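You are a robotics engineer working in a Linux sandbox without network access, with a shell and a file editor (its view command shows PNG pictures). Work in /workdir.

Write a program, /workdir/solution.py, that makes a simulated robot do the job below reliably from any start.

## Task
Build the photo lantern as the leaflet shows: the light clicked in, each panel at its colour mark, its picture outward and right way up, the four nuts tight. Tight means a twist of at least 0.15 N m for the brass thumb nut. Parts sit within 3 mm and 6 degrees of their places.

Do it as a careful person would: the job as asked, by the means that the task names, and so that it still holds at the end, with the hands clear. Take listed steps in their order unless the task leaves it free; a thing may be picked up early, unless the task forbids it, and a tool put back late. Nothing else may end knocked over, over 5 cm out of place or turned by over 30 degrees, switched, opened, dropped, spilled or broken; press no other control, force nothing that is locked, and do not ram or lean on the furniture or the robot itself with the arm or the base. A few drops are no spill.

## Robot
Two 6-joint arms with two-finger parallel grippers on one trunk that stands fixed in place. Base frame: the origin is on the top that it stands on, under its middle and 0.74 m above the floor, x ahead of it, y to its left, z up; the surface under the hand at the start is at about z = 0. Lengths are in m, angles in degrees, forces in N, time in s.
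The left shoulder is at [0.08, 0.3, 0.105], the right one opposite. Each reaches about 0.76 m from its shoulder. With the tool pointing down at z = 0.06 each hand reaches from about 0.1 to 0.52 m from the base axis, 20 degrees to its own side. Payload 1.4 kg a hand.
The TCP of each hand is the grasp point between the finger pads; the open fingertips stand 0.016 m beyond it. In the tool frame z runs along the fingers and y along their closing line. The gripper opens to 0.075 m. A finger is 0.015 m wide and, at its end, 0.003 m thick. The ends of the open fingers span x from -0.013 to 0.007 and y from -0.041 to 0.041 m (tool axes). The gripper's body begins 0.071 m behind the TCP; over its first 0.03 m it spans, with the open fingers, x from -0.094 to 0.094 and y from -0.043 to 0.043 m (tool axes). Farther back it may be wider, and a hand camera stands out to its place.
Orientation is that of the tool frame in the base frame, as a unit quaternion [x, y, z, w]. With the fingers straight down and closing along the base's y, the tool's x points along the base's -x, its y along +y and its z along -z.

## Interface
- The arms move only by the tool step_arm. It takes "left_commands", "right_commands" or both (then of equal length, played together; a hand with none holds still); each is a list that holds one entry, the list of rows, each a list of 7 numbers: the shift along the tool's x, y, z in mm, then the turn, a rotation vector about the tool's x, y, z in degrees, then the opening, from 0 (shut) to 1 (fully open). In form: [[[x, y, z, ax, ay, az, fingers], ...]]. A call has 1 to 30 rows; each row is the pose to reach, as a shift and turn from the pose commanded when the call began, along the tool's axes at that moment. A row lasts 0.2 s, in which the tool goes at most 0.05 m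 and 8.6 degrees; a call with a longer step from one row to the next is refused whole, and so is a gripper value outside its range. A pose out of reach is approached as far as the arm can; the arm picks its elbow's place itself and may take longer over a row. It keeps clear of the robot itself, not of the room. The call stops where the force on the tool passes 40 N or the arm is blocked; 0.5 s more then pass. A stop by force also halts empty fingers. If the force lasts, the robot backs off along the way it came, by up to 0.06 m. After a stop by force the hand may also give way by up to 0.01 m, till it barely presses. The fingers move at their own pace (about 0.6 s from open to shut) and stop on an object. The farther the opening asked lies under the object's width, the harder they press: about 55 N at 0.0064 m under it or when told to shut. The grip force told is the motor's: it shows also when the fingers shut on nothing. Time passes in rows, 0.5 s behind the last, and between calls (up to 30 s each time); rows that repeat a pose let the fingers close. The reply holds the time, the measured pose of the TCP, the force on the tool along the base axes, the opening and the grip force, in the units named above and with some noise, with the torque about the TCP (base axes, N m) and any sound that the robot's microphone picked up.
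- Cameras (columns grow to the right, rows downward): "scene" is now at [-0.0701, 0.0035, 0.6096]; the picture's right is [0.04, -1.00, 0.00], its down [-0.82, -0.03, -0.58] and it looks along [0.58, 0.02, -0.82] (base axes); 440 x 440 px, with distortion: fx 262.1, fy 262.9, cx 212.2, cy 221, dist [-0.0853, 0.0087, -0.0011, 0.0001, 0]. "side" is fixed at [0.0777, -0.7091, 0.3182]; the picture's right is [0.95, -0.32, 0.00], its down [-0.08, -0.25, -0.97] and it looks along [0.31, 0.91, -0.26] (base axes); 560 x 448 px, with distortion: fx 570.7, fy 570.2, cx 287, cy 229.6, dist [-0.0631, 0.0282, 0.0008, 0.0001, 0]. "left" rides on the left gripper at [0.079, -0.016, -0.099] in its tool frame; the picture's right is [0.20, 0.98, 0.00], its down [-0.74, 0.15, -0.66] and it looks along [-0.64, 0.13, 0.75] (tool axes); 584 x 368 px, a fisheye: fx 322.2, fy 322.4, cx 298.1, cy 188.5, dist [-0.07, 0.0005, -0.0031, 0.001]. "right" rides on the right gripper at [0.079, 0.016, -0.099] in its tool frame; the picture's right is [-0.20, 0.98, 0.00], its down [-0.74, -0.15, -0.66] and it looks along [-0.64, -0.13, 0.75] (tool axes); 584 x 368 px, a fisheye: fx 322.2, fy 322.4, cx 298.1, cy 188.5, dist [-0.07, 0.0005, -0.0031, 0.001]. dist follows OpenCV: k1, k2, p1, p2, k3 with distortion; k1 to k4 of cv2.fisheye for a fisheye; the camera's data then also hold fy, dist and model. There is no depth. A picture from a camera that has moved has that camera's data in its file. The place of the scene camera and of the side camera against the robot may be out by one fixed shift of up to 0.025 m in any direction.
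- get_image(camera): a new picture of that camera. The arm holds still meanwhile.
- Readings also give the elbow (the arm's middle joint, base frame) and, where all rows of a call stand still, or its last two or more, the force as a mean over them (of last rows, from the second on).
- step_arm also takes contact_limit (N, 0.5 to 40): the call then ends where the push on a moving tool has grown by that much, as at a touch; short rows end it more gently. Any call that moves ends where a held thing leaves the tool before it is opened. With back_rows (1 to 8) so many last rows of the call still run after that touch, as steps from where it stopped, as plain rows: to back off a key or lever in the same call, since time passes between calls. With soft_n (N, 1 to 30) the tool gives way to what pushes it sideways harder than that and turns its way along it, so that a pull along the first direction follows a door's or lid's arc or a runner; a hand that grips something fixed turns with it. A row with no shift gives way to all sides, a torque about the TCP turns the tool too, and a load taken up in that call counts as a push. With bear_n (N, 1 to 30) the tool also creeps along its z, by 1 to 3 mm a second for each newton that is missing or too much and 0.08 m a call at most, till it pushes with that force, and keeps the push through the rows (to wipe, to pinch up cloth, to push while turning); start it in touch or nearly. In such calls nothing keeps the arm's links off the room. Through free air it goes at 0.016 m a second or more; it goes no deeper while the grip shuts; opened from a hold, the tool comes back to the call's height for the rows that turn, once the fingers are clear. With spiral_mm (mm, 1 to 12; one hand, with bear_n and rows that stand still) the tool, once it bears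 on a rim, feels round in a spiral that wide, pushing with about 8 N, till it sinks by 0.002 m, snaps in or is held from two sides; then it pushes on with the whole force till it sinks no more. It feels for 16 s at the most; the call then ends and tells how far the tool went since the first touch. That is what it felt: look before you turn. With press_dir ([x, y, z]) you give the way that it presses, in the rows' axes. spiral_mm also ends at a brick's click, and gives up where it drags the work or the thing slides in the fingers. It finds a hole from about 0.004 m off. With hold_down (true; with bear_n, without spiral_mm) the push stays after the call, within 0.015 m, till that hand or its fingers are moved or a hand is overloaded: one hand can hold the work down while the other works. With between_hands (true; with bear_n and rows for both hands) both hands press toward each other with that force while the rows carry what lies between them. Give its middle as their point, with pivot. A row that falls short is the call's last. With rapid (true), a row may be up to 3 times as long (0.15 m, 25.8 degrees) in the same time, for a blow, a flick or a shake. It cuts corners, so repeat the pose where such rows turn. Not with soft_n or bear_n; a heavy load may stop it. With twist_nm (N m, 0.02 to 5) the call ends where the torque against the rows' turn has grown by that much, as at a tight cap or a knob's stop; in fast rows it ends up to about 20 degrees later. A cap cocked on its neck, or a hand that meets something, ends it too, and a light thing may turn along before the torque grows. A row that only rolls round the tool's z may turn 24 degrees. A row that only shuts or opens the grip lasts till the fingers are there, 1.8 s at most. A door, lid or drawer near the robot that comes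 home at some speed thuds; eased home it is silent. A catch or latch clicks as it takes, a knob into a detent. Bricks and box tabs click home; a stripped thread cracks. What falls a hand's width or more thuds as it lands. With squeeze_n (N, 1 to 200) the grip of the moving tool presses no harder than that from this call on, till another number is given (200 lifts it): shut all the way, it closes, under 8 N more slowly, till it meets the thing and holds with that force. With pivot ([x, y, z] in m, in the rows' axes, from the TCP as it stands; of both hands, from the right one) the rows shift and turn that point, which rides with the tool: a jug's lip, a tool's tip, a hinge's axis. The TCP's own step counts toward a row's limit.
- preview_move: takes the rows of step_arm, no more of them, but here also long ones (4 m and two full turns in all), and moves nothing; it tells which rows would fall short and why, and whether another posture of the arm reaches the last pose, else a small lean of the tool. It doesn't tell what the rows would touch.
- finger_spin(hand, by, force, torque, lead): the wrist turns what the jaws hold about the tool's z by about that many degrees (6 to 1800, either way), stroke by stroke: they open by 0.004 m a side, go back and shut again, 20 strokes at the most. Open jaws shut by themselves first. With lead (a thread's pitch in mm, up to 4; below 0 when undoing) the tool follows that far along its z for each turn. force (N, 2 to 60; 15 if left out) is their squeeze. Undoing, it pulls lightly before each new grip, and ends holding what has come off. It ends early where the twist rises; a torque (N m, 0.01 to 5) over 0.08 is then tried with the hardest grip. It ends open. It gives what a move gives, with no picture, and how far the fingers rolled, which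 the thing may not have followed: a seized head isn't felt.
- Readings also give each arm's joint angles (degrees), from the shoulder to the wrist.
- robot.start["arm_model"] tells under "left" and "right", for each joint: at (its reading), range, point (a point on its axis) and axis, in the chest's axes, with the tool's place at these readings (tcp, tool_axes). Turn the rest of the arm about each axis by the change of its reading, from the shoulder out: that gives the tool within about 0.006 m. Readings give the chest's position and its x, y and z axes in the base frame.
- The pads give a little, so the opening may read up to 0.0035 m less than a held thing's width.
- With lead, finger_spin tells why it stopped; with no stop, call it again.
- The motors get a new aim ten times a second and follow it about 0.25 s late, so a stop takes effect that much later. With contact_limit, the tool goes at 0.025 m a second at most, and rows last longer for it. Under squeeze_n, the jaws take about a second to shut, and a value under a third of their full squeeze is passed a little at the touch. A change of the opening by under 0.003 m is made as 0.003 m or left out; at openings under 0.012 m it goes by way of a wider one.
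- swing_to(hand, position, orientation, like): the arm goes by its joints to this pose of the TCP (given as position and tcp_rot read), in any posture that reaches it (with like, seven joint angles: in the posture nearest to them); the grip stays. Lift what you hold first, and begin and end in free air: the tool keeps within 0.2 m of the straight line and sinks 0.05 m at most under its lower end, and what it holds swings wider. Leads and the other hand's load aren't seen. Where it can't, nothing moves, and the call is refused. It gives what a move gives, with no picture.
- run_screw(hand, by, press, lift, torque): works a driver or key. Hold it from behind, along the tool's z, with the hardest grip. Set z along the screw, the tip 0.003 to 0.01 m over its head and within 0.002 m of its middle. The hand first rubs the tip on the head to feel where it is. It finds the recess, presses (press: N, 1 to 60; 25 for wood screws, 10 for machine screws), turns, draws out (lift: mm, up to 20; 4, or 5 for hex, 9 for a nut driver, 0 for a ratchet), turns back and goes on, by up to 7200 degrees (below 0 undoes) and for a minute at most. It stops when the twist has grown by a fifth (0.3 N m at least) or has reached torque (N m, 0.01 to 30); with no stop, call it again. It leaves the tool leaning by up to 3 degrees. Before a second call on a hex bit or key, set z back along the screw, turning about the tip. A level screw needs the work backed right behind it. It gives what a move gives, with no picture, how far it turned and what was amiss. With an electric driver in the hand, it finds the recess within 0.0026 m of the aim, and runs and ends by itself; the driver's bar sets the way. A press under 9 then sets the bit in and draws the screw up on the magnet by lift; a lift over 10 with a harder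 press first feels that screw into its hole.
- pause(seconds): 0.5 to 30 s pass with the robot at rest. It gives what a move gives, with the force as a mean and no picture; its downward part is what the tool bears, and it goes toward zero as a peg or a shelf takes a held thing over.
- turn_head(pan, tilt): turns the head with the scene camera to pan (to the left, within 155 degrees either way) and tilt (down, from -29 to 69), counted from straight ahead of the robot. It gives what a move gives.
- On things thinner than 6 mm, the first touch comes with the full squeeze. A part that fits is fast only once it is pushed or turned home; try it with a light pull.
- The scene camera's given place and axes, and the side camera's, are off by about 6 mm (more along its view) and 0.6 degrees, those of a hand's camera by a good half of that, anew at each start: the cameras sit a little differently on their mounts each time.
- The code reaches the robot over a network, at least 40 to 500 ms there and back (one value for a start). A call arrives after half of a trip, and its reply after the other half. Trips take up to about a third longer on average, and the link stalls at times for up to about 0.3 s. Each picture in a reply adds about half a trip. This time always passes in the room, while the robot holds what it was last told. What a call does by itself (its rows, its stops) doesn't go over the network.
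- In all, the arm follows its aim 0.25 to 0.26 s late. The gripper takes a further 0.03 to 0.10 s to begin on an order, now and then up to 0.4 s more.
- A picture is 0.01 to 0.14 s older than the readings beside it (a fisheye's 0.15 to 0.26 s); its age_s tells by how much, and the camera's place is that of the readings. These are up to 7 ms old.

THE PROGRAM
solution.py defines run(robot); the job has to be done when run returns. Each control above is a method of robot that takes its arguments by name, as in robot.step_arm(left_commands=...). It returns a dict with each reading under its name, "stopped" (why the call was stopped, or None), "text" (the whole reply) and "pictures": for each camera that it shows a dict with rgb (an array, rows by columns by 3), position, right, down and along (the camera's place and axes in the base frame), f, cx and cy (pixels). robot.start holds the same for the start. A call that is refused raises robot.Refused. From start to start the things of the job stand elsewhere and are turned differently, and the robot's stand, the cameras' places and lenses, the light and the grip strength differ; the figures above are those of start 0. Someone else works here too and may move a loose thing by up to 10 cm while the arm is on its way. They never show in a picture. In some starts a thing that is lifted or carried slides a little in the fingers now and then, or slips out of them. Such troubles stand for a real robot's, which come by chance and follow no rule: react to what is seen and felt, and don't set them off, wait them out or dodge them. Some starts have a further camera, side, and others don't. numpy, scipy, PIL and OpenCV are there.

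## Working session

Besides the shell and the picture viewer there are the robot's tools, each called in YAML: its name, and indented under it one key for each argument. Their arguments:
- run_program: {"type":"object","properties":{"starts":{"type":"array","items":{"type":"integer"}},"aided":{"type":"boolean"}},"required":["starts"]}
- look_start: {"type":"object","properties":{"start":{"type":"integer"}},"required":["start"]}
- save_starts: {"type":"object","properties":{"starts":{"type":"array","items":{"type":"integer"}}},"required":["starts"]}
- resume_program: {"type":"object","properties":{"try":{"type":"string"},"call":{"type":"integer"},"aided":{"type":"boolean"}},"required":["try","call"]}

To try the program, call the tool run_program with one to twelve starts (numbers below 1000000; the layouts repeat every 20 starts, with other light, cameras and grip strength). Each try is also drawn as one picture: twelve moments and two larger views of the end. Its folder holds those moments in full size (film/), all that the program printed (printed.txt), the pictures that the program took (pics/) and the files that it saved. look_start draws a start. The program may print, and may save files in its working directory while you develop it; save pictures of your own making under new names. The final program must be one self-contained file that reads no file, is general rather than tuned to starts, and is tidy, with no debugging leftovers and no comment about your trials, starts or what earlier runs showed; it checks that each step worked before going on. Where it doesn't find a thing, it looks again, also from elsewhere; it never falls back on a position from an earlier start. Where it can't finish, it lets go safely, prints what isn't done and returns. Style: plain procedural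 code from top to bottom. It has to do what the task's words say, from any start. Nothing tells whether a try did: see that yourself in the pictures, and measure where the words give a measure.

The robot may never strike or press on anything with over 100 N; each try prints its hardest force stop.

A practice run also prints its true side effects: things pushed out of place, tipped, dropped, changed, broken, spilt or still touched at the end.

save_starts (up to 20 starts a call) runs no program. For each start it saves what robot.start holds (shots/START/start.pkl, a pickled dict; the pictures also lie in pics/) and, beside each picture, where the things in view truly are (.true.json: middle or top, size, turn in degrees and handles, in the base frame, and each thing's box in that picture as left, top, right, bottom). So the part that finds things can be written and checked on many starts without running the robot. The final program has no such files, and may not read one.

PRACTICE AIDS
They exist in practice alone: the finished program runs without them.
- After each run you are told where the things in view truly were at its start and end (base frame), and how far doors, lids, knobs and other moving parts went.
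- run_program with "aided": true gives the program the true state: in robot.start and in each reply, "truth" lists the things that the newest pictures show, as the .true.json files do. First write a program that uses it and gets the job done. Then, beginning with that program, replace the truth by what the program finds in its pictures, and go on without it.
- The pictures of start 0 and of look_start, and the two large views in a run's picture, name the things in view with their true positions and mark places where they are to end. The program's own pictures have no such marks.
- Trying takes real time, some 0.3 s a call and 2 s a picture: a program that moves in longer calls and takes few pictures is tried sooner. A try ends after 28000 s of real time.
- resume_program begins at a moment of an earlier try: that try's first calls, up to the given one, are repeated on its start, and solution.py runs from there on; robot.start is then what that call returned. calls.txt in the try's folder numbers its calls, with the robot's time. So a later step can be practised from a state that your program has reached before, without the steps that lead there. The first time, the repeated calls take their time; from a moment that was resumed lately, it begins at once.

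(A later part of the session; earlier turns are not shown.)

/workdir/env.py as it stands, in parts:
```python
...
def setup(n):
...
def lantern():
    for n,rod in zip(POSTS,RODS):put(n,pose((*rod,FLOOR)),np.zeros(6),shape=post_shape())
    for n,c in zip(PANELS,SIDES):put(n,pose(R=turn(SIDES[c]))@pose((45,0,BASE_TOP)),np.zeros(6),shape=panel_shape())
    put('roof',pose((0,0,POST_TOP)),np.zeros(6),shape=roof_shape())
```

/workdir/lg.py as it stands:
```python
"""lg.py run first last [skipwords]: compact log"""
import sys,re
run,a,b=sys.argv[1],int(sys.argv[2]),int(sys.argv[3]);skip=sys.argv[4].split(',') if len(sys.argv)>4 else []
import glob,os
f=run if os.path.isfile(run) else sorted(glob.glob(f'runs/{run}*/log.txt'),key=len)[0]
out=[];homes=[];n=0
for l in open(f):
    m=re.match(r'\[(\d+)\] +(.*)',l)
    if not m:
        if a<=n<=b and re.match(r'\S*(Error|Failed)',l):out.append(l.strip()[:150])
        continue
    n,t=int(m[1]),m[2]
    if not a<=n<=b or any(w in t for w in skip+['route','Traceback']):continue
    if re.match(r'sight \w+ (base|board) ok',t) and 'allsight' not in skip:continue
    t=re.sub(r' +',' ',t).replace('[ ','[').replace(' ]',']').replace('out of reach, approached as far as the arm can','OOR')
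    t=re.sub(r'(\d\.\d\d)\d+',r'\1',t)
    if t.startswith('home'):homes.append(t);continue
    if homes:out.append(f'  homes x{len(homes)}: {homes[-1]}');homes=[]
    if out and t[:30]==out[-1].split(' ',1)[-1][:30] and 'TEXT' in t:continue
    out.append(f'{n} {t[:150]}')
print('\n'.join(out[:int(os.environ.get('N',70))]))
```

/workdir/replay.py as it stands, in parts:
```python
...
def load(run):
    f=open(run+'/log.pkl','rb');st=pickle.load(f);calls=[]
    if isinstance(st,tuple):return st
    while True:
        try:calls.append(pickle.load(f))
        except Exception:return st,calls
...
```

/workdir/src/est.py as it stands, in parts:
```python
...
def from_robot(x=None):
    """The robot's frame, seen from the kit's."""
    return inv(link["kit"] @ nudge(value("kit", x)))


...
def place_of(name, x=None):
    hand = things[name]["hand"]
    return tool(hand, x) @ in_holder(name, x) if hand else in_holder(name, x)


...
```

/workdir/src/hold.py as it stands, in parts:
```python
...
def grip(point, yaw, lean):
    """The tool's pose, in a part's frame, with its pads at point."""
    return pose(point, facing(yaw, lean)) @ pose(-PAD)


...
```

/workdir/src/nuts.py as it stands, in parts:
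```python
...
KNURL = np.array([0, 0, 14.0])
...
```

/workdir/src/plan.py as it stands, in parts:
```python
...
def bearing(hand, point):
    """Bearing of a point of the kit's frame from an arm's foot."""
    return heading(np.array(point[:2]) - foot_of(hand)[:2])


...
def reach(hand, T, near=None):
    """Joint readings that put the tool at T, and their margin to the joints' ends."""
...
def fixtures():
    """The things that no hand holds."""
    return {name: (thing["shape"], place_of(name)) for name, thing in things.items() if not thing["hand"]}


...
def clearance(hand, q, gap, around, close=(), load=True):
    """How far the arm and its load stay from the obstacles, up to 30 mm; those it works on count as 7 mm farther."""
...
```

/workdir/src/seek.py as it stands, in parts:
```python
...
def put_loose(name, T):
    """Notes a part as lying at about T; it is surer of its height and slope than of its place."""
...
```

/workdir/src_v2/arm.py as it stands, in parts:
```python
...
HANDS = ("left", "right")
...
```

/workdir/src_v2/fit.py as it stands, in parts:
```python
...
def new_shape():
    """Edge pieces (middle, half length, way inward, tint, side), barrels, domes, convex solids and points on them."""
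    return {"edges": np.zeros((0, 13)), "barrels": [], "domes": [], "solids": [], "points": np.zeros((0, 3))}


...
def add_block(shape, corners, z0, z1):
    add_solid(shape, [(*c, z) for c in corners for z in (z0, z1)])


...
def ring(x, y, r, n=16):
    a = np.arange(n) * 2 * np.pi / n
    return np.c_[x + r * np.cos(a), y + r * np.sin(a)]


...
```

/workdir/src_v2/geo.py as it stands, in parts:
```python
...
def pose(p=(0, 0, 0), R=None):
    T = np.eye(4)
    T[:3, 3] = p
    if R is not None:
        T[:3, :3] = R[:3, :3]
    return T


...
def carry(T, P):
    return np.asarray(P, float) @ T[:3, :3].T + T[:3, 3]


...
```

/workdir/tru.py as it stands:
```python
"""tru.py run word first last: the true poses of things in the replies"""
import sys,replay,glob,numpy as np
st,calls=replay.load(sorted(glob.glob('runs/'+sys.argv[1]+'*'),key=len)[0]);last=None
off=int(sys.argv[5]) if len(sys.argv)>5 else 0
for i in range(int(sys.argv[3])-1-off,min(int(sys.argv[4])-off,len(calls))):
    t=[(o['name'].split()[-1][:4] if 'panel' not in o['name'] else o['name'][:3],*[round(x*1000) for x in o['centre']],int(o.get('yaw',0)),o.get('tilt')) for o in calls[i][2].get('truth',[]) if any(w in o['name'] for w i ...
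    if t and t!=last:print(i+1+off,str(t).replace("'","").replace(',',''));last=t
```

View /workdir/view/a.png

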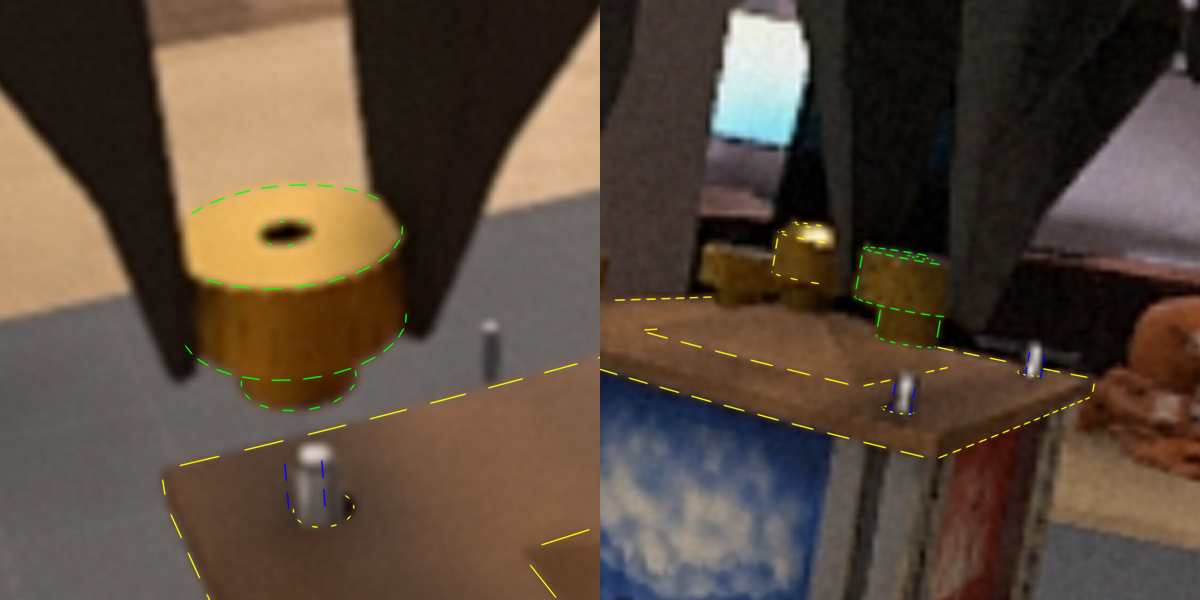

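```bash
cd /workdir && grep -n -E "FAILED|LOST" runs/019_start5/log.txt | head -3; n=$(grep -E "FAILED" runs/019_start5/log.txt | head -1 | sed -E 's/\[([0-9]+).*/\1/'); N=30 python3 lg.py 019_start5 $((n-16)) $n retake,survey,scene,stroke,allsight | cut -c1-150; echo; N=24 python3 lg.py 019_start3 545 565 retake,survey,scene,stroke,"sight " | cut -c1-150; python3 tru.py 019_start3 nut 548 562 | cut -c1-150 | head -3; grep -h PLACED runs/019_*/log.txt | awk '{print $3, $4~/^[0-9]$/?$5:$4}' | awk '{s[$1]=s[$1]" "substr($2,1,4)} END{for(k in s)print k,s[k]}'
```

```text
374:[270] FAILED the panel 0 doesn't sit in its place
490:[362] FAILED the blue panel didn't go into its slots
583:[435] FAILED the panel 0 stuck on its way down
255 sight r board ok 1.00 38 z2=0.6 [-0. 0.1 -0.1 0.1 0. -0.1]
255 sight l board ok 1.00 34 z2=0.3 [0.1 -0.2 0.1 -0. -0. -0.]
255 sight r base ok 0.79 15 z2=0.5 [0.3 0.1 -0. -0. 0. 0.]
255 sight rl post 2 ok 0.80 51 z2=1.0 [0. -0.2 0. -0. 0. -0.2]
255 sight rl panel 0 ok 0.93 53 z2=0.3 [0. -0.2 0. 0.3 -0. 0.1]
255 sight rl panel 0 ok 0.93 53 z2=0.1 [0. -0.3 0. 0.3 -0. 0.1]
256 lower 45.64 [0.53 -0.75 44.54 0.08 -0.19 0.08] [0.6 -0.1 -0.1] 0
257 lower 12.53 [-0.52 0.04 12.38 0.19 -0.17 0.15] [-0.7 0.2 -0.4] 0
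258 lower 0 [-1.07 0.27 -0.83 0.06 -0.24 0.25] [0.3 -1. 1.2] 0
263 sight l board ok 1.00 38 z2=0.1 [0. -0.1 -0. -0. -0. -0.]
263 sight r board ok 1.00 38 z2=0.3 [-0.2 0.1 -0. 0. 0. 0.]
263 sight r base ok 0.69 31 z2=0.8 [-0.3 -0.4 -0.1 0. -0. 0.]
263 PLACED panel 0 None [0.23 0.26 -0.01 -0.01 0. -0.]
264 watch left ['panel 0'] [-41.48 14.14 14. 170.]
266 sight l board ok 0.91 58 z2=0.1 [-0. 0.2 -0. 0.1 0. 0.]
266 sight l base ok 0.82 58 z2=1.6 [0.3 -0.3 -0.1 0.1 -0. -0.]
266 sight l panel 0 ok 0.64 16 z2=5.4 [-1.2 -0.1 -2.1 -0. -0.5 0.2]
266 sight l panel 0 ok 1.00 13 z2=0.5 [-0.2 -0. -5.4 -0.1 -0.2 0.2]
266 MOVED panel 0 [-0.17 -0.01 -5.39 -0.07 -0.2 0.22]
266 sight l panel 0 ok 1.00 13 z2=0.0 [-0. -0. -0. -0. -0. 0.]
266 PLACED panel 0 1.0 [-0.18 0.15 -5.4 0.18 -0.07 0.26]
267 watch right ['panel 0'] [-32.02 89.57 28. 205.]
270 sight r board ok 0.91 49 z2=5.4 [-1.2 0.1 0.1 0. 0.2 0.2]
270 sight r base ok 0.69 22 z2=0.7 [-0.1 0.1 0.2 -0. -0.1 -0.]
270 sight r panel 0 ok 0.50 13 z2=1.3 [-0.1 -0. -1.6 -0.1 -0.1 0.2]
270 sight r panel 0 ok 1.00 26 z2=3.8 [0.8 -0. -1.3 -0.2 -2. 0.3]
270 MOVED panel 0 [0.84 -0.03 -1.33 -0.2 -1.99 0.26]
270 sight r panel 0 ok 1.00 27 z2=0.1 [0.1 -0. -0.1 0. -0.1 0.1]
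270 PLACED panel 0 1.0 [0.12 2.04 -1.06 2.1 -0.16 0.33]
270 FAILED the panel 0 doesn't sit in its place

552 arrived [-0.63 0.11 -7.41 -0.07 -0.05 -0.]
556 arrived [0.19 -1.41 -7.26 0.28 -0.09 -0.29]
560 arrived [0.8 0.8 -7.3 0.21 -0.05 -0.09]
561 FAILED the nut 1 wasn't gripped
564 watch right ['nut 1'] [-385.17 -14. 42. 150.]
548 [(nut 144 -63 9 151 0) (nut 200 -160 19 -47 0) (nut 157 -208 9 -19 0) (nut 328 75 126 -44 0)]
light  0.74 0.66 0.75 0.73 0.70 0.78 0.82 0.70 0.59 0.73 0.6
nut  0.87 0.76 0.77 0.69 0.84 0.85 0.80 0.81 0.73 0.72 0.84 0.83 0.76 0.63 0.82 0.80 0.78 0.75 0.88 0.82 0.80 0.68 0.77 0.81 0.85 0.76 0.71 0.83 0.81 0.73 0.79 0.78 0.80 0.71 0.78 0.78 0.82 0.89 0.87 0.78 0.82 0.77 0.77 0.75 0.75 0.76 0.90 0.89 0.81 0.75 0.70 0.81 0.0 0.57 0.0 0.76 0.87
panel  None 0.95 None 0.95 0.72 None 0.95 0.96 None 0.88 0.95 0.69 0.95 None 0.93 0.95 1.0 0.94 0.89 None 0.83 1.0 0.68 None 1.0 1.0 0.89 None 0.96 None 1.0 0.92 None 0.95 0.92 None 0.93 None 1.0 1.0 0.94 None 0.90 0.89 0.85 None 1.0 None 0.91 1.0 0.84 None 1.0 0.93 1.0 1.0
roof  0.78 0.84 0.88 0.83 0.86 0.79 0.88
post  0.84 0.67 0.65 0.74 0.84 0.68 0.75 0.83 0.87 0.84 0.69 0.80 0.75 0.70 0.81 0.86 0.77 0.79 0.82 0.70 0.8 0.66 0.84 0.83 0.81 0.66 0.8 0.85 0.85 0.70 0.83 0.79 0.75 0.85 0.83 0.87 0.84 0.74 0.80 0.82 0.76 0.74 0.86
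```

```bash
cd /workdir && cat src/fit.py
```

```text
# ---------------------------------------------------------------- shapes and edge fitting

# Expected change of colour (brightness, red against blue, green) from outside to inside an edge.
ANY, BRIGHT, DARK = (0, 0, 0), (1, 0, 0), (-1, 0, 0)
WARM, COOL = (0.6, 0.8, 0), (-0.6, -0.8, 0)
# An edge may count only where it lies on the far or on the near side of its body.
BOTH, FAR, NEAR = 0, 1, -1
GAMMA = 2.0
TINTS = {"red": (-0.2, 0.4, -0.9), "green": (0, -0.6, 0.8), "blue": (0, -1, 0), "yellow": (0.4, 0.7, 0.6)}


def new_shape():
    """Edge pieces (middle, half length, way inward, tint, side), barrels, domes, convex solids and points on them."""
    return {"edges": np.zeros((0, 13)), "barrels": [], "domes": [], "solids": [], "points": np.zeros((0, 3))}


def add_line(shape, a, b, inward=(0, 0, 0), tint=ANY, step=5.0, side=BOTH, margin=0.7):
    a, b = np.array(a, float), np.array(b, float)
    along = unit(b - a)
    length = np.linalg.norm(b - a) - 2 * margin
    n = max(1, round(length / step))
    rows = [[*(a + along * (margin + length * (k + 0.5) / n)), *(along * length / n / 2), *inward, *tint, side]
            for k in range(n)]
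    shape["edges"] = np.vstack([shape["edges"], rows])


def add_outline(shape, corners, z, tint=ANY, step=5.0, side=BOTH):
    """A level outline whose corners run anticlockwise."""
    for a, b in zip(corners, np.roll(corners, -1, 0)):
        inward = unit(np.array([a[1] - b[1], b[0] - a[0], 0.0]))
        add_line(shape, (*a, z), (*b, z), inward, tint, step, side)


def add_circle(shape, x, y, z, r, tint=ANY, n=20, side=BOTH):
    a = np.arange(n) * 2 * np.pi / n
    out = np.c_[np.cos(a), np.sin(a), 0 * a]
    along = np.c_[-np.sin(a), np.cos(a), 0 * a] * r * min(np.pi / n, 0.15)
    rows = np.c_[(x, y, z) + r * out, along, -out, np.tile((*tint, side), (n, 1))]
    shape["edges"] = np.vstack([shape["edges"], rows])


def add_solid(shape, corners):
    corners = np.array(corners, float)
    hull = ConvexHull(corners)
    shape["solids"].append(hull.equations[np.unique(hull.equations.round(4), axis=0, return_index=True)[1]])
    points = [corners[hull.vertices]]
    for a, b in {tuple(sorted(face[[k - 1, k]])) for face in hull.simplices for k in range(3)}:
        length = np.linalg.norm(corners[a] - corners[b])
        if length < 160:
            points.append(np.linspace(corners[a], corners[b], int(length / 5) + 2))
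    points = np.vstack(points)
    points = points[np.unique((points / 4).round(), axis=0, return_index=True)[1]]
    shape["points"] = np.vstack([shape["points"], corners[hull.vertices], points])
    shape["centre"] = (shape["points"].min(0) + shape["points"].max(0)) / 2
    shape["radius"] = np.linalg.norm(shape["points"] - shape["centre"], axis=1).max()


def add_block(shape, corners, z0, z1):
    add_solid(shape, [(*c, z) for c in corners for z in (z0, z1)])


def add_barrel(shape, x, y, z0, z1, r, tint=ANY, thin=False):
    """An upright cylinder; a thin one is measured by both its sides at once."""
    shape["barrels"].append((x, y, z0, z1, r, tint, thin))
    add_block(shape, ring(x, y, r, 8 if thin else 16), z0, z1)


def add_box(shape, corners, z0, z1, tint=ANY, step=6.0):
    """A block whose edges count wherever they make its silhouette."""
    low, high = (np.c_[corners, np.full(4, z)] for z in (z0, z1))
    for face in [low, high] + [np.array([low[k - 1], low[k], high[k], high[k - 1]]) for k in range(4)]:
        for k in range(4):
            add_line(shape, face[k - 1], face[k], unit(face[k - 2] - face[k - 1]), tint, step, FAR)
    add_block(shape, corners, z0, z1)


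def ring(x, y, r, n=16):
    a = np.arange(n) * 2 * np.pi / n
    return np.c_[x + r * np.cos(a), y + r * np.sin(a)]


def rect(x, y, dx, dy):
    return np.array([(x + dx, y + dy), (x - dx, y + dy), (x - dx, y - dy), (x + dx, y - dy)], float)


def pieces(shape, eye):
    """All edge pieces as seen from eye, each with its half width if it is a thin barrel."""
    E = shape["edges"]
    E = E[((eye - E[:, :3]) * E[:, 6:9]).sum(1) * E[:, 12] >= 0]
    rows = [np.c_[E[:, :12], np.zeros(len(E))]]
    for x, y, z0, z1, r, tint, thin in shape["barrels"]:
        d = max(np.hypot(eye[0] - x, eye[1] - y), r * 1.01)
        toward = np.array([eye[0] - x, eye[1] - y, 0]) / d
        side = np.array([-toward[1], toward[0], 0])
        n = max(1, round((z1 - z0 - 1.4) / 4))
        half = (z1 - z0 - 1.4) / n / 2
        for k in range(n):
            middle = np.array([x, y, z0 + 0.7 + half * (2 * k + 1)])
            if thin:
                rows.append([[*middle, 0, 0, half, *side, *tint, r]])
                continue
            for sign in (1, -1):
                out = toward * r / d + sign * side * np.sqrt(1 - (r / d) ** 2)
                rows.append([[*(middle + r * out), 0, 0, half, *-out, *tint, 0]])
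    for z, r, height in shape["domes"]:
        size = np.array([r, r, height])
        far = (eye - (0, 0, z)) / size
        across = unit(np.cross(far, (0, 0, 1)))
        up = np.cross(across, unit(far))
        for a in np.linspace(-1.3, 1.3, 11):
            out = far / (far @ far) + (np.cos(a) * up + np.sin(a) * across) * np.sqrt(1 - 1 / (far @ far))
            along = (np.cos(a) * across - np.sin(a) * up) * size * 0.12
            rows.append([[*((0, 0, z) + out * size), *along, *-unit(out / size), *ANY, 0]])
    return np.vstack(rows)


def hidden(points, blockers, margin=0.0, skip=0.0):
    """Which points (camera frame) lie behind a solid of the (shape, pose in the camera) blockers."""
    out = np.zeros(len(points), bool)
    far = np.linalg.norm(points, axis=1)
    for shape, T in blockers:
        eye = inv(T)[:3, 3]
        ways = (points / far[:, None]) @ T[:3, :3]
        for planes in shape["solids"]:
            height = planes[:, :3] @ eye + planes[:, 3] - margin
            slope = ways @ planes[:, :3].T
            cut = -height / np.where(np.abs(slope) < 1e-9, 1e-9, slope)
            enter = np.where(slope <= -1e-9, cut, 0).max(1)
            leave = np.where(slope > -1e-9, cut, 1e9).min(1)
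            out |= (enter < leave) & (enter < far - skip)
    return out


def in_picture(pic, uv, border=4):
    rows, columns = pic["rgb"].shape[:2]
    inside = (uv[:, 0] > border) & (uv[:, 0] < columns - 1 - border)
    inside &= (uv[:, 1] > border) & (uv[:, 1] < rows - 1 - border)
    return inside & (np.hypot(uv[:, 0] - pic["cx"], uv[:, 1] - pic["cy"]) < 315)


def visible_pieces(pic, shape, T, blockers):
    E = pieces(shape, inv(T)[:3, 3])
    X = carry(T, E[:, :3])
    keep = in_picture(pic, project(pic, X)) & (X[:, 2] > 10)
    E, X = E[keep], X[keep]
    thin = E[:, 12] > 0
    keep = ~hidden(X, blockers, margin=1.2, skip=4.0)
    keep[~thin] &= ~hidden(X[~thin], [(shape, T)], margin=-0.15)
    keep[thin] &= ~hidden(X[thin], [(shape, T)], margin=-0.15, skip=14.0)
    return E[keep]


def colours(pic):
    """The picture's light as brightness, red against blue, and green against both."""
    if "colours" not in pic:
        mix = np.array([[0.58, 0.58, 0.58], [0.9, 0, -0.9], [-0.55, 1.1, -0.55]], np.float32)
        pic["colours"] = cv2.transform((pic["rgb"].astype(np.float32) / 255) ** GAMMA, mix)
    return pic["colours"]


def contrast_gain(light):
    """Scales a step of light at this brightness so that shade and full light count alike."""
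    level = (np.maximum(light, 0) / 1.74 + 0.002) ** (1 / GAMMA)
    return 255 / GAMMA * level ** (1 - GAMMA) * 150 / (444 * level + 50)


def piece_geometry(pic, E, T):
    """Pixel, half length, inward normal and half width of each piece in the picture."""
    uv = project(pic, carry(T, E[:, :3]))
    along = project(pic, carry(T, E[:, :3] + E[:, 3:6])) - uv
    normal = unit(along)[:, ::-1] * (1, -1)
    inward = ((project(pic, carry(T, E[:, :3] + E[:, 6:9] * 0.5)) - uv) * normal).sum(1) * 2
    normal[inward < 0] *= -1
    return uv, along, normal, np.abs(inward) * E[:, 12]


def edge_profiles(pic, E, T, reach):
    """How strong an edge each piece finds at every half pixel along its normal."""
    uv, along, normal, width = piece_geometry(pic, E, T)
    offsets = np.arange(-2 * reach, 2 * reach + 1) * 0.5
    kernel = np.arange(-5, 6) * np.exp(-np.arange(-5, 6) ** 2 / 5.0)
    kernel = (kernel / np.abs(kernel).sum() * 2).astype(np.float32)[None]
    wide = np.arange(-2 * reach - 5, 2 * reach + 6) * 0.5

    def strength(rows, shift, sign):
        line = uv[rows, None] + normal[rows, None] * (wide[None] + shift[:, None])[..., None]
        profile = sum(sample(colours(pic), line + along[rows, None] * k) for k in (-0.8, -0.4, 0, 0.4, 0.8)) / 5
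        slope = cv2.filter2D(profile, -1, kernel)[:, 5:-5] * sign
        tint = E[rows, None, 9:12]
        value = np.where(tint.any(2), np.maximum((slope * tint).sum(2), 0), np.linalg.norm(slope, axis=2))
        return value * contrast_gain(profile[..., 0].mean(1, keepdims=True))

    out = strength(np.arange(len(E)), -width, 1)
    thin = np.nonzero(width > 0)[0]
    if len(thin):
        out[thin] = np.sqrt(out[thin] * strength(thin, width[thin], -1))
    return uv, normal, offsets, out


def find_edges(pic, E, T, reach):
    """For each piece: the edge's pixel, its normal, and how far it can be trusted (0 to 1)."""
    uv, normal, offsets, g = edge_profiles(pic, E, T, reach)
    left, middle, right = g[:, :-2], g[:, 1:-1], g[:, 2:]
    score = np.where((middle > left) & (middle >= right), middle / (middle + 25), 0)
    score *= np.exp(-0.7 * (offsets[1:-1] / reach) ** 2)
    best = score.argmax(1)
    rows = np.arange(len(E))
    a, b, c = left[rows, best], middle[rows, best], right[rows, best]
    shift = offsets[best + 1] + 0.25 * (a - c) / np.minimum(a - 2 * b + c, -1e-6)
    trust = np.clip((b - 4) / 12, 0, 1) * (score[rows, best] > 0)
    return uv + normal * np.where(trust > 0, shift, 0)[:, None], normal, trust


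def edge_maps(pic, blur):
    """Edge strength (0 to 1) across eight directions, spread over blur pixels."""
    key = ("maps", blur)
    if key not in pic:
        if "slopes" not in pic:
            image = cv2.GaussianBlur(colours(pic), (0, 0), 1.0)
            scale = contrast_gain(cv2.blur(image[..., 0], (9, 9)))[..., None] / 3
            dx, dy = cv2.Sobel(image, -1, 1, 0) * scale, cv2.Sobel(image, -1, 0, 1) * scale
            size = np.sqrt((dx * dx + dy * dy).sum(2))
            way = 0.5 * np.arctan2(2 * (dx * dy).sum(2), (dx * dx - dy * dy).sum(2))
            size = np.maximum(size - 4, 0)
            pic["slopes"] = [size / (size + 15) * np.cos(way - k * np.pi / 8) ** 8 for k in range(8)]
        pic[key] = np.array([cv2.GaussianBlur(m, (0, 0), blur) - 0.7 * cv2.GaussianBlur(m, (0, 0), 2 * blur + 3)
                             for m in pic["slopes"]], np.float32)
    return pic[key]


def search(views, x, sigma, tries=1500):
    """The parameters near x at which the shapes lie best on the pictures' edges, found by sampling."""
    n = len(x)
    parts = []
    for pic, shape, place, blockers in views:
        E = visible_pieces(pic, shape, place(x), blockers)
        if len(E):
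            E = E[:: len(E) // 260 + 1]
            uv, _, normal, _ = piece_geometry(pic, E, place(x))
            moves = np.array([(project(pic, carry(place(x + d * 0.1), E[:, :3])) - uv) * 10
                              for d in np.diag(sigma)], np.float32)
            way = np.round(np.arctan2(normal[:, 1], normal[:, 0]) * 8 / np.pi).astype(int) % 8
            parts.append((pic, uv.astype(np.float32), moves, way))
    if not parts:
        return x
    reach = max(np.sqrt((m ** 2).sum((0, 2)).mean()) for _, _, m, _ in parts)
    chance = np.random.default_rng(0)
    seeds = np.zeros((1, n))
    spread = 1.1
    for blur in [b for b in (6.0, 3.0) if reach > 2 * b] + [1.5, 1.0]:
        draws = chance.standard_normal((tries, n)) * spread * chance.uniform(0.3, 1.2, (tries, 1))
        guesses = np.vstack([seeds, seeds[chance.integers(len(seeds), size=tries)] + draws]).astype(np.float32)
        score = -0.002 * (guesses ** 2).sum(1) / blur
        for pic, uv, moves, way in parts:
            maps = edge_maps(pic, blur)
            at = uv + np.tensordot(guesses, moves, 1) + 0.5
            column = np.clip(at[..., 0], 0, maps.shape[2] - 1).astype(int)
            row = np.clip(at[..., 1], 0, maps.shape[1] - 1).astype(int)
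            score += maps[way, row, column].sum(1) / sum(len(p[1]) for p in parts)
        seeds = guesses[np.argsort(-score)[:12]]
        spread = min(spread * 0.6, 1.2 * blur / reach)
    return x + seeds[0] * sigma


def fit(views, sigma, start=None, reaches=(4, 3, 2), wide=False):
    """Fits parameters x, each expected within its sigma of zero, so that shapes lie on edges.

    A view is (picture, shape, place, blockers), where place(x) is the shape's pose in the camera.
    Returns x, its covariance, the share of edge pieces found and their number."""
    sigma = np.array(sigma, float)
    x = np.zeros(len(sigma)) if start is None else np.array(start, float)
    if wide:
        x = search(views, x, sigma)
    prior = np.diag(sigma ** -2.0)
    stiffness, share, count = prior, 0.0, 0
    for reach in reaches:
        marks = []
        for pic, shape, place, blockers in views:
            E = visible_pieces(pic, shape, place(x), blockers)
            if len(E):
                marks.append((pic, E[:, :3], place, *find_edges(pic, E, place(x), reach)))
        if not marks:
            break
        trust = np.concatenate([m[5] for m in marks])

        def misses(y):
            return np.concatenate([((project(pic, carry(place(y), P)) - uv) * normal).sum(1)
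                                   for pic, P, place, uv, normal, _ in marks])

        first = misses(x)
        slope = np.array([(misses(x + d * 0.01) - first) / (d.sum() * 0.01) for d in np.diag(sigma)]).T
        step = np.zeros(len(x))
        for scale in np.geomspace(reach / 2, max(0.45, reach / 5), 6):
            weight = trust / (1 + ((first + slope @ step) / scale) ** 2) ** 2 / 0.7 ** 2
            stiffness = slope.T @ (slope * weight[:, None]) + prior
            step = -np.linalg.solve(stiffness, slope.T @ (weight * first) + prior @ x)
        x = x + step
        found = (np.abs(first + slope @ step) < 0.9) & (trust > 0.15)
        share, count = found.mean(), int(found.sum())
    return x, np.linalg.inv(stiffness), share, count
```

```bash
cd /workdir && N=24 python3 lg.py 019_start3 535 575 retake,survey,scene,stroke,"sight " | cut -c1-150; cat > t42.py <<'E'
from replay import *
import dev,cv2
st,calls=load('runs/019_start3')
ims=[]
for i in range(545,562):
    k,kw,r=calls[i-1]
    if k=='get_image':
        if len(ims)<1: ims.append(cv2.cvtColor(r['pictures'][kw['camera']]['rgb'],cv2.COLOR_RGB2BGR))
    elif i<553: print(i,r['left_position'],r['left_contact_force'],r['left_joint angles'],r['left_opening'],r['right_position'])
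sc=cv2.cvtColor(st['pictures']['scene']['rgb'],cv2.COLOR_RGB2BGR)
cv2.imwrite('view/a.png',np.hstack([cv2.resize(ims[0],(698,440)),sc]))
E
python3 t42.py
```

```text
535 watch right ['nut 1'] [-385.17 79.95 42. 150.]
538 inspect nut 1 [0. 0. 0. 0. 0. 0. 0. 0. 0. 0. 0. 0. 0. 0. 0. 0. 0. 0. 0. 0. 0. 0. 0. 0. 0. 0.]
539 watch left ['nut 1'] [-79.58 -66.1 28. 330.]
541 inspect nut 1 [0. 0. 0. 0. 0. 0. 0. 0. 0. 0. 0. 0. 0. 0. 0. 0. 0. 0. 0. 0. 0. 0. 0. 0. 0. 0.]
542 watch left ['nut 1'] [-188.65 -79.4 55. 220.]
544 inspect nut 1 [0.69 0.53 0. 0.53 0. 0. 0.53 0. 0. 0.6 0. 0.51 0. 0. 0. 0. 0. 0.51 0. 0. 0. 0. 0. 0. 0. 0.]
544 grip nut 1 0.49 left fingers [-0.51 -0.44 -0.74] [4.93 4.24 18.24]
552 arrived [-0.63 0.11 -7.41 -0.07 -0.05 -0.]
556 arrived [0.19 -1.41 -7.26 0.28 -0.09 -0.29]
560 arrived [0.8 0.8 -7.3 0.21 -0.05 -0.09]
561 FAILED the nut 1 wasn't gripped
564 watch right ['nut 1'] [-385.17 -14. 42. 150.]
566 inspect nut 1 [0.91 0. 0. 0. 0. 0. 0. 0. 0. 0. 0. 0. 0. 0. 0. 0. 0. 0. 0. 0.51 0. 0. 0. 0. 0. 0.]
566 grip nut 1 1.0 right fingers [0.4 0.05 -0.91] [-4.85 -0.55 20.04]
572 arrived [0.96 -0.64 0.57 -0.31 -0.01 -0.32]
573 held at [-3.29 -0.49 6.89] gap 21.6 [0.18 0.02 0.]
575 watch left ['nut 1', 'base', 'roof'] [-15.47 -79.73 55. 280.]
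545 [0.142, -0.1155, 0.0369] [-0.6, -0.1, 0.2] [77.7, 7.8, 0.0, 132.1, -12.5, 87.2, 0.3] 0.0746 [0.2428, -0.4558, 0.2471]
546 [0.1715, -0.1914, 0.0519] [-0.5, 1.7, -0.2] [68.3, 45.7, 0.0, 61.1, 58.8, 49.5, -63.5] 0.0746 [0.2428, -0.4558, 0.2472]
548 [0.173, -0.1921, 0.051] [0.7, -0.5, 1.0] [68.2, 45.6, 0.0, 61.5, 58.2, 49.5, -63.7] 0.0331 [0.2428, -0.4558, 0.2472]
549 [0.1719, -0.1935, 0.0356] [-0.2, -0.2, 0.2] [68.4, 46.5, 0.0, 63.5, 55.4, 49.6, -63.6] 0.0331 [0.2428, -0.4558, 0.2472]
550 [0.1698, -0.1924, 0.0294] [1.3, 1.4, 4.7] [68.6, 46.5, 0.0, 64.8, 54.4, 49.6, -63.5] 0.0329 [0.2428, -0.4559, 0.2472]
```

View /workdir/view/a.png

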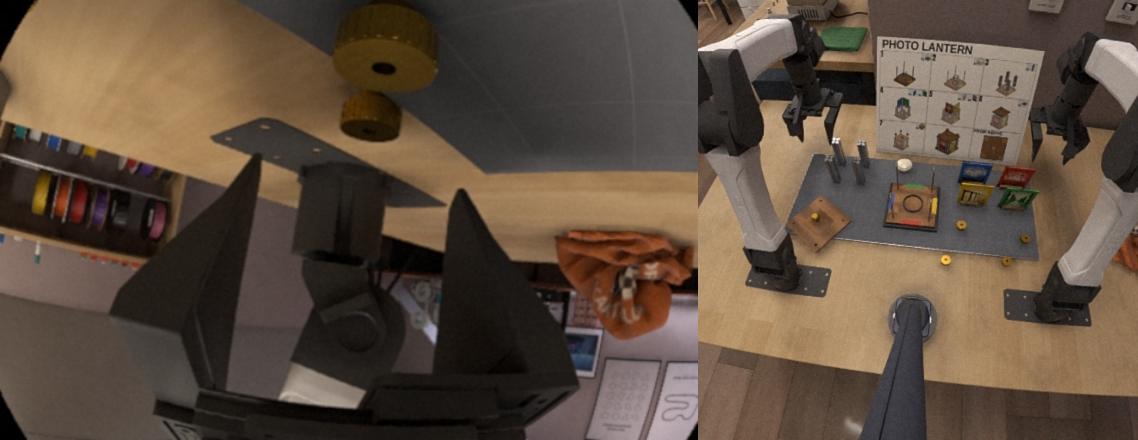

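```bash
cd /workdir && cat src/exp11.py; for t in t33 t34; do echo "--- $t"; cat $t.py; done; ls /tmp/self.pkl runs/018_start3/
```

```text
def main(robot):
    set_up_arms(robot); set_up_belief(pose((333,0,0)))
    rng=np.random.default_rng(1); out=[]
    for hand in HANDS:
        now = tool(hand)
        glide(hand, pose(now[:3, 3] + (-6, 0, 45), rot((0, -12, 0)) @ now[:3, :3]), 20)
        follow(hand, joint_path(hand, arms[hand]["goal"], rest_joints(hand)))
    n=0
    while n<500:
        hand=HANDS[n%2]; f=foot_of(hand)
        b=rng.uniform(-100,60)*SIDE_OF[hand]; r=rng.uniform(70,300); z=rng.uniform(12,150)
        p=f*(1,1,0)+turn(b)@(r,0,z)
        T=pose(p,facing(b+rng.uniform(-90,90),rng.uniform(-35,56)))
        q,m=reach(hand,T)
        if m<1: continue
        P,pts,_=chain(hand,q)
        if min(np.linalg.norm((x-pts[0])[:2]) for x in (pts[4],pts[5],P[:3,3],carry(P,(-44,0,-80))))>135 and rng.random()>.1: continue
        n+=1
        path=np.linspace(arms[hand]['aim'],q,11)[1:]
        back=inv(chain(hand,arms[hand]['aim'])[0])
        rows=[list(six(back@chain(hand,x)[0]))+[rng.choice([.4,1.]) if 0 else .5] for x in path]
        try: t=robot.preview_move(**{hand+'_commands':[rows]})['text']
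        except robot.Refused as e: t='REF '+str(e)
        out.append((hand,path,t))
    pickle.dump(out,open('prev.pkl','wb'))
--- t33
from env import *
from scipy.optimize import minimize
st=setup(3)
data,_,_,Y=pickle.load(open('/tmp/self.pkl','rb'))
Ts=[];Ps=[];S=[]
for hand,q,y,s in data:
    T,p,_=chain(hand,q);Ts.append(T);Ps.append(p);S.append(SIDE_OF[hand])
Ts=np.array(Ts);Ps=np.array(Ps);S=np.array(S)
def seg(P,a,b):
    d=(b-a)[:,None];t=np.clip(((P-a[:,None])*d).sum(2)/(d*d).sum(2),0,1);return np.linalg.norm(P-a[:,None]-t[...,None]*d,axis=2)
def model(x):
    sp=x[8:].reshape(-1,4);c=sp[None,:,:3]*np.c_[np.ones(len(S)),S,np.ones(len(S))][:,None]
    P=np.einsum('nij,nkj->nki',Ts[:,:3,:3],c)+Ts[:,None,:3,3]
    up=Ps[:,2]-Ps[:,1];o=np.zeros_like(up)
    D=np.stack([seg(P,Ps[:,1]+up*x[5]/100,Ps[:,2])-x[0],seg(P,Ps[:,0]*(1,1,0),Ps[:,0]*(1,1,0)+(0,0,x[4]))-x[1],np.linalg.norm(P-Ps[:,1][:,None],axis=2)-x[2],seg(P,o+(x[6],0,0),o+(x[6],0,600))-x[3]],2)-sp[None,:,3:]
    return D.reshape(len(S),-1)
def loss(x):
    D=model(x);d=-3*np.log(np.exp(-D/3).sum(1));return np.logaddexp(0,np.where(Y,d,-d)/3).sum()+((x-x0)**2).sum()/800
for sp in ([(85,-17,-113,25),(-44,0,-90,45),(-5,0,-5,22),(-30,0,-45,35)],[(85,-17,-113,25),(-44,0,-90,45),(-5,0,-5,22),(-30,0,-45,35),(-44,0,-160,45),(30,0,-113,15)]):
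    x0=np.r_[35,60,55,45,64,0,0,0,np.ravel(sp)].astype(float)
    x=minimize(loss,x0,method='L-BFGS-B').x;D=model(x);d=D.min(1)
    print(x[:8].round(),x[8:].reshape(-1,4).round().tolist());print('miss',np.sort(d[(Y==1)&(d>0)]).round(),'false',np.sort(d[(Y==0)&(d<0)]).round(),np.bincount(D[Y==1].argmin(1)%4))
--- t34
from env import *
st=setup(3)
data,_,_,Y=pickle.load(open('/tmp/self.pkl','rb'))
d=np.array([clearance(h,q,38,{'robot':fixtures()['robot']}) for h,q,_,_ in data])
print('hits with clearance',np.sort(d[(Y==1)&(d>-3)]).round());print('free but <0',((Y==0)&(d<0)).sum(),'<9',((Y==0)&(d<9)).sum(),(Y==0).sum())
# nut grips for all layouts
import time
for n in range(20):
    st=setup(n);lantern();r=[]
    for o in st['truth']:
        if 'nut' in o['name']:
            p=carry(from_robot(),np.array(o['centre'])*1000);put_loose('nut 0',pose((p[0],p[1],p[2]-9)));start=place_of('nut 0');rod=RODS[0];tried.clear()
            options = [(hand, grip(KNURL, yaw, lean), pose((*rod, ROOF_TOP), turn(bearing(hand, rod) + end - yaw)))
                   for lean in (24, 30, 36, 42) for hand in nearest_hands(start[:3, 3]) for end in (25, 0)
                   for off in (0, 20, -20, 40, -40, 60, -60, 90, -90)
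                   for yaw in [bearing(hand, start[:3, 3]) + off - rvec(start)[2]]]
            try:
                h,G,g=choose_grip('nut 0', options, 33, 30, 30, (*LANTERN, "room"));q=reach(h,start@G)[0]
                r.append('%s%.0f'%(h[0],clearance(h,q,33,{'robot':fixtures()['robot']})))
            except Failed:r.append('X')
    print(n,*r,end=' | ')
/tmp/self.pkl

runs/018_start3/:
calls.txt
film
film.png
log.pkl
log.txt
pics
prev.pkl
printed.txt
solution.py
```

```bash
cd /workdir && OMP_NUM_THREADS=1 timeout 500 python3 t33.py; cat > t43.py <<'E'
from env import *
st=setup(3)
data,_,_,Y=pickle.load(open('/tmp/self.pkl','rb'))
print(len(Y),Y.sum())
for r,h in ((92,150),(80,140),(70,130),(62,130),(55,120),(45,110)):
    s=new_shape()
    for y,radius,height in ((300,r,h),(-300,r,h),(0,48,600)): add_block(s, ring(60*abs(y)/300,y,radius,12),0,height)
    d=np.array([clearance(hh,q,38,{'robot':(s,from_robot())}) for hh,q,_,_ in data])
    print(r,h,'hits w clearance>2',np.sort(d[(Y==1)&(d>2)]).round(),'free<2',((Y==0)&(d<2)).sum(),'<9',((Y==0)&(d<9)).sum())
d=np.array([clearance(hh,q,38,{}) for hh,q,_,_ in data]);print('camera term only',((Y==1)&(d>2)).sum(),((Y==0)&(d<2)).sum())
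E
OMP_NUM_THREADS=1 python3 t43.py
```

```text
[ 52.  71.  57.   1.  61. -11.  33.   0.] [[80.0, -19.0, -113.0, 8.0], [-36.0, -0.0, -87.0, 34.0], [-9.0, -40.0, -32.0, 10.0], [-61.0, 17.0, -35.0, 61.0]]
miss [ 0.  0.  1.  1.  2.  2.  2.  2.  2.  2.  2.  2.  3.  3.  3.  3.  3.  3.  4.  4.  4.  4.  5.  5.  5.  5.  5.  6.  6.  6.  7.  7. 10. 10. 10. 17. 18. 18. 18. 19. 21. 21. 22. 23.] false [-46. -12.  -9.  -6.  -6.  -5.  -5.  -5.  -5.  -3.  -3.  -3.  -2.  -2.  -2.  -2.  -2.  -2.  -1.  -1.  -1.  -1.  -1.  -1.  -1.  -1.  -0.  -0.  -0.] [160   6  85   5]
[ 41.  76.  50.  21.  67.   6. -14.   0.] [[84.0, -18.0, -103.0, 11.0], [-37.0, 0.0, -93.0, 41.0], [-7.0, -39.0, -26.0, 15.0], [-32.0, 34.0, -29.0, 37.0], [-66.0, -8.0, -175.0, 66.0], [29.0, -4.0, -114.0, 11.0]]
miss [ 0.  0.  0.  0.  0.  0.  0.  1.  1.  1.  1.  1.  1.  1.  1.  2.  2.  2.  2.  2.  2.  2.  3.  3.  3.  4.  4.  4.  4.  4.  4.  4.  4.  5.  5.  5.  6.  6.  6.  6.  6.  7.  7.  7.  8.  9. 10. 15. 16. 19. 23. 29.] false [-13. -13. -12.  -8.  -8.  -6.  -6.  -6.  -6.  -5.  -4.  -4.  -3.  -3.  -3.  -3.  -3.  -3.  -2.  -2.  -2.  -2.  -2.  -1.  -1.  -1.  -1.  -0.  -0.  -0.] [ 61  76 109  10]
1000 256
92 150 hits w clearance>2 [] free<2 435 <9 539
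80 140 hits w clearance>2 [ 3.  4.  4.  6.  7.  9. 10.] free<2 315 <9 456
70 130 hits w clearance>2 [ 2.  2.  2.  3.  3.  3.  4.  4.  4.  4.  5.  5.  6.  6.  6.  7.  7.  8.  8.  8.  9.  9.  9. 10. 10. 11. 11. 11. 13. 16.] free<2 224 <9 351
62 130 hits w clearance>2 [ 2.  3.  3.  3.  3.  3.  3.  3.  3.  4.  4.  4.  4.  5.  5.  5.  5.  5.  5.  5.  6.  6.  6.  6.  7.  8.  8.  8.  8.  9.  9.  9.  9.  9.  9. 10. 10. 10. 10. 10. 10. 11. 11. 11. 12. 12. 13. 14. 14. 15. 15. 16. 16. 16.
 17. 17. 22.] free<2 205 <9 316
55 120 hits w clearance>2 [ 2.  2.  3.  3.  3.  4.  4.  4.  4.  4.  5.  5.  5.  6.  6.  6.  6.  6.  6.  7.  7.  7.  7.  7.  7.  7.  7.  7.  7.  7.  7.  7.  8.  8.  8.  8.  8.  8.  8.  9.  9.  9.  9. 10. 10. 10. 10. 10. 10. 11. 11. 11. 11. 11.
 12. 12. 12. 12. 12. 13. 13. 13. 13. 13. 13. 13. 14. 14. 14. 14. 14. 14. 15. 15. 15. 15. 15. 16. 16. 16. 17. 17. 18. 18. 19. 19. 19. 20. 20. 20. 21. 22. 22. 30.] free<2 184 <9 289
45 110 hits w clearance>2 [ 4.  5.  5.  5.  5.  5.  5.  6.  6.  6.  6.  7.  7.  7.  7.  7.  7.  8.  8.  8.  8.  9.  9.  9.  9.  9.  9.  9.  9.  9. 10. 10. 10. 11. 11. 11. 12. 12. 13. 13. 13. 13. 13. 13. 13. 14. 14. 14. 14. 15. 15. 15. 15. 15.
 15. 16. 16. 16. 16. 16. 16. 17. 17. 17. 17. 17. 18. 18. 18. 18. 19. 19. 19. 19. 20. 20. 20. 20. 20. 20. 20. 20. 20. 21. 21. 21. 21. 21. 21. 22. 22. 22. 22. 22. 23. 23. 23. 23. 23. 24. 24. 25. 25. 25. 25. 26. 26. 26.
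 26. 26. 27. 27. 27. 27. 28. 29. 30. 30.] free<2 177 <9 279
camera term only 130 166
```

```bash
cd /workdir && python3 - <<'E'
import pickle
o=pickle.load(open('runs/018_start3/prev.pkl','rb'))
seen=set()
for h,p,t in o:
    k=t[:40]
    if k not in seen and len(seen)<6: seen.add(k);print(repr(t[:420]))
E
cat > t44.py <<'E'
from env import *
st=setup(3);lantern()
for P in ((157,-208),(129,-197),(150,-270)):
    p=carry(from_robot(),(*P,0));put_loose('nut 0',pose(p));start=place_of('nut 0');print(P)
    for hand in HANDS[::-1]:
      for lean in (-12,0,12,24,32):
        row=[]
        for off in range(-100,101,25):
            T=start@grip(KNURL,bearing(hand,p)+off,lean);q,m=reach(hand,T)
            if m<0: row.append('      -     ');continue
            f=fixtures();row.append('%3.0f/%3.0f/%3.0f '%(clearance(hand,q,33,{}),clearance(hand,q,33,{'robot':f['robot']}),clearance(hand,q,33,{k:f[k] for k in('board','room')})))
        print(hand[0],'%3d'%lean,*row)
E
OMP_NUM_THREADS=1 python3 t44.py
```

```text
'every row is in reach'
"left hand would fall short: row 9, 10 (row 9: the arm would meet the robot's body; short by 0.006 m and 1.0 degrees; another posture of the arm reaches the last pose)"
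"right hand would fall short: row 10 (row 10: the arm would meet the robot's body; short by 0.017 m and 2.0 degrees; no clear posture reaches the last pose from here; it does with the tool turned by [-9.0, 29.0, 0.0] degrees about the base axes)"
"left hand would fall short: row 10 (row 10: the arm would meet the robot's body; short by 0.027 m and 8.0 degrees; no clear posture reaches the last pose from here)"
"right hand would fall short: row 9, 10 (row 9: the arm would meet the robot's body; short by 0.013 m and 1.0 degrees; no clear posture reaches the last pose from here; it does with the tool turned by [-4.0, 14.0, -5.0] degrees about the base axes)"
"right hand would fall short: row 7, 8, 9, 10 (row 7: the arm would meet the robot's body; short by 0.026 m and 2.0 degrees; no clear posture reaches the last pose from here)"
(157, -208)
r -12  30/ -3/ -3   30/  4/ -1   30/ 11/  2   14/-13/  1   -0/-19/ -2   -9/-20/ -9   21/-19/ -3   30/  4/ -3   30/ -3/ -2 
r   0  30/ -3/ -3   30/  1/ -0   30/  5/  4   13/-28/  1  -20/-36/-20  -19/-36/-19   19/-24/ -3   30/  1/ -3   30/ -3/ -3 
r  12  30/ -3/ -2   30/ -3/ -1   30/ -6/  3   11/-34/  1  -37/-56/-37  -23/-56/-23   16/-23/ -4   30/ -4/ -4   30/ -3/ -3 
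r  24  30/ -3/ -3   30/ -6/ -1   30/-17/  4    9/-34/  1  -31/-75/-31  -25/-68/-25   14/-18/ -4   30/ -6/ -4   30/ -3/ -2 
r  32       -       30/ -6/  0   30/-24/  4    6/-34/  0  -27/-75/-27  -12/-68/-12   12/-25/ -4   30/ -6/ -4        -     
l -12  30/-42/  4        -            -            -            -            -            -            -       30/-20/  0 
l   0       -            -            -            -            -            -            -            -            -     
l  12       -            -       30/-35/ -4   30/-43/ -4   30/-20/ -4   30/ -2/ -2   30/ -4/ -1        -            -     
l  24       -       30/-24/ -1   30/-18/ -4   30/-28/ -4   30/-18/ -4   30/ -2/ -2   30/ -7/ -1   30/-23/  4        -     
l  32       -       30/-11/ -0   30/ -5/ -4   30/-17/ -4   30/-15/ -4   30/ -2/ -3   30/ -7/  0   30/-25/  4        -     
(129, -197)
r -12  30/-10/  7   30/ -3/  7   30/  2/  7   10/-19/  7   -7/-20/ -7  -15/-20/-15   13/-20/  7   30/ -6/  7   30/-12/  7 
r   0  30/-10/  7   30/ -9/  7   30/ -0/  7    9/-32/  7  -26/-36/-26  -25/-36/-25   11/-29/  7   30/-11/  7   30/-12/  7 
r  12  30/-10/  6   30/-13/  6   30/-16/  6    7/-39/  6  -37/-56/-37  -27/-56/-27    9/-29/  6   29/-12/  6   30/-12/  6 
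r  24  30/-10/  5   30/-13/  5   30/-28/  5    4/-39/  4  -31/-75/-31  -25/-71/-25    6/-27/  5   30/-13/  5   30/-12/  5 
r  32       -       30/-13/  4   30/-32/  4    2/-37/  2  -32/-75/-32  -15/-70/-15    4/-32/  4   30/-13/  4        -     
l -12  30/-31/  7        -            -            -            -            -            -            -       30/-20/  7 
l   0  30/-28/  7        -            -            -            -            -            -            -       30/-35/  7 
l  12  30/-28/  6   30/-51/  6   30/-44/  6   30/-48/  6   30/-47/  6   30/-20/  6   30/-11/  6   30/-18/  6   30/-48/  6 
l  24       -       30/-39/  5   30/-27/  5   30/-31/  5   30/-36/  5   30/-20/  5   30/-11/  5   30/-20/  5        -     
l  32       -       30/-27/  4   30/-14/  4   30/-18/  4   30/-28/  4   30/-18/  4   30/-16/  4   30/-25/  4        -     
(150, -270)
r -12  30/-39/ -1   30/-33/  0   26/-19/  2   -2/-20/ -2  -27/-27/-27  -33/-33/-33   -3/-20/ -3   14/-32/  0   22/-40/ -1 
r   0  27/-39/  0   30/-38/  1   24/-30/  4   -3/-36/ -3  -37/-37/-37  -32/-36/-32   -0/-36/ -0   21/-38/  0   27/-40/ -1 
r  12  25/-39/  0   30/-42/  1   20/-44/  3   -5/-47/ -5  -31/-56/-31  -26/-56/-26    5/-45/  0   25/-42/  0   30/-40/  0 
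r  24       -       26/-42/  1   14/-56/  4   -9/-49/ -9  -34/-67/-34  -24/-61/-24    5/-55/ -0   26/-42/ -0        -     
r  32       -       26/-41/  0   11/-59/  4  -15/-60/-15  -37/-69/-37  -26/-63/-26    5/-59/  0   29/-42/ -0        -     
l -12       -            -            -            -            -            -            -            -            -     
l   0       -            -            -            -            -            -            -            -            -     
l  12       -            -            -            -            -            -            -            -            -     
l  24       -            -            -            -            -            -            -            -            -     
l  32       -            -            -       30/-47/ -1   30/-39/  0   30/-42/  0        -            -            -     
```

```bash
cd /workdir && grep -E "LOST|left the fingers|thud" runs/01[2-9]_*/log.txt | cut -c1-170 | head -20; echo; grep -E "MOVED" runs/01[679]_*/log.txt | awk '{print $1,$3,$4,$5,$6,$7,$8,$9,$10,$11}' | sed 's/runs.//; s/.log.txt//' | cut -c1-90 | head -40; N=14 python3 lg.py 019_start13 150 260 retake,survey,scene,stroke,"sight ",home | tail -8; python3 tru.py 019_start13 post 205 230 | cut -c1-170 | tail -4
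```

```text
runs/016_start12/log.txt:[126]    TEXT ['heard: thud', 'stopped in row 12 (left hand): the held thing left the tool; the commanded pose is now the measured one']
runs/016_start12/log.txt:[127] LOST post 0
runs/016_start12/log.txt:    raise Failed("the %s left the fingers" % name)
runs/016_start12/log.txt:<run_path>.Failed: the post 0 left the fingers
runs/019_start13/log.txt:[168] LOST post 3
runs/019_start13/log.txt:    raise Failed("the %s left the fingers" % name)
runs/019_start13/log.txt:<run_path>.Failed: the post 3 left the fingers
runs/019_start7/log.txt:[831]    TEXT ['heard: thud']

016_start12:[46] light [ 0.37 -0.13 -0.16 1.49 2.68 -0.13] 
019_start1:[192] post 3 [ 0.38 0.44 -0.2 1.22 -0.46 0.82]
019_start1:[206] panel 0 [-0.25 0.37 2.28 -3.62 0.69 -0.6 ]
019_start1:[217] panel 0 [ 0.13 3.79 -16.98 2.43 0.03 -0.03]
019_start1:[244] panel 0 [ 0.09 -0.12 -10.23 -0.2 -0.25 -0.03]
019_start16:[388] panel 3 [-1.19 0.57 -0.74 -0.01 2.12 -0.08] 
019_start3:[252] panel 0 [-0.06 -0.01 -3.43 -0.03 -0.08 0.06] 
019_start3:[256] panel 0 [ 0.64 -0.03 -1.64 -0.11 -1.59 0.15]
019_start3:[283] panel 2 [ 0.08 -1.39 -0.81 0.54 -0.03 -0.14]
019_start5:[266] panel 0 [-0.17 -0.01 -5.39 -0.07 -0.2 0.22] 
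019_start5:[270] panel 0 [ 0.84 -0.03 -1.33 -0.2 -1.99 0.26]
019_start5:[281] panel 0 [ 0.01 -3.64 3.29 -6.36 0.28 0.08]
019_start7:[193] post 3 [ 1.09 -0.26 -18.28 -0.25 -2.49 -0.14]
019_start7:[758] nut 2 [ 0.46 -0.35 5.76 2.24 -1.72 -0.01]
019_start7:[834] nut 2 [ 5.99 0.16 -1.62 -0.24 -8.89 0.
164 arrived [0.18 -0.32 -1.23 -0.01 0.22 0.24]
165 held at [-1.83 -0.22 8.47] gap 19.2 [-0.01 0. -0.24]
167 TEXT ['stopped in row 4 (left hand): the held thing left the tool; the commanded pose is now the measured one']
168 took up aim [-0.04 -0.09 0.03 -0.06 -0.14 -0.02]
168 FAILED the left arm was stopped: stopped in row 4 (left hand): the held thing left the tool; the commanded pose is now the measured one
168 LOST post 3
<run_path>.Failed: the left arm was stopped: stopped in row 4 (left hand): the held thing left the tool; the commanded pose is now the measured one
<run_path>.Failed: the post 3 left the fingers
```

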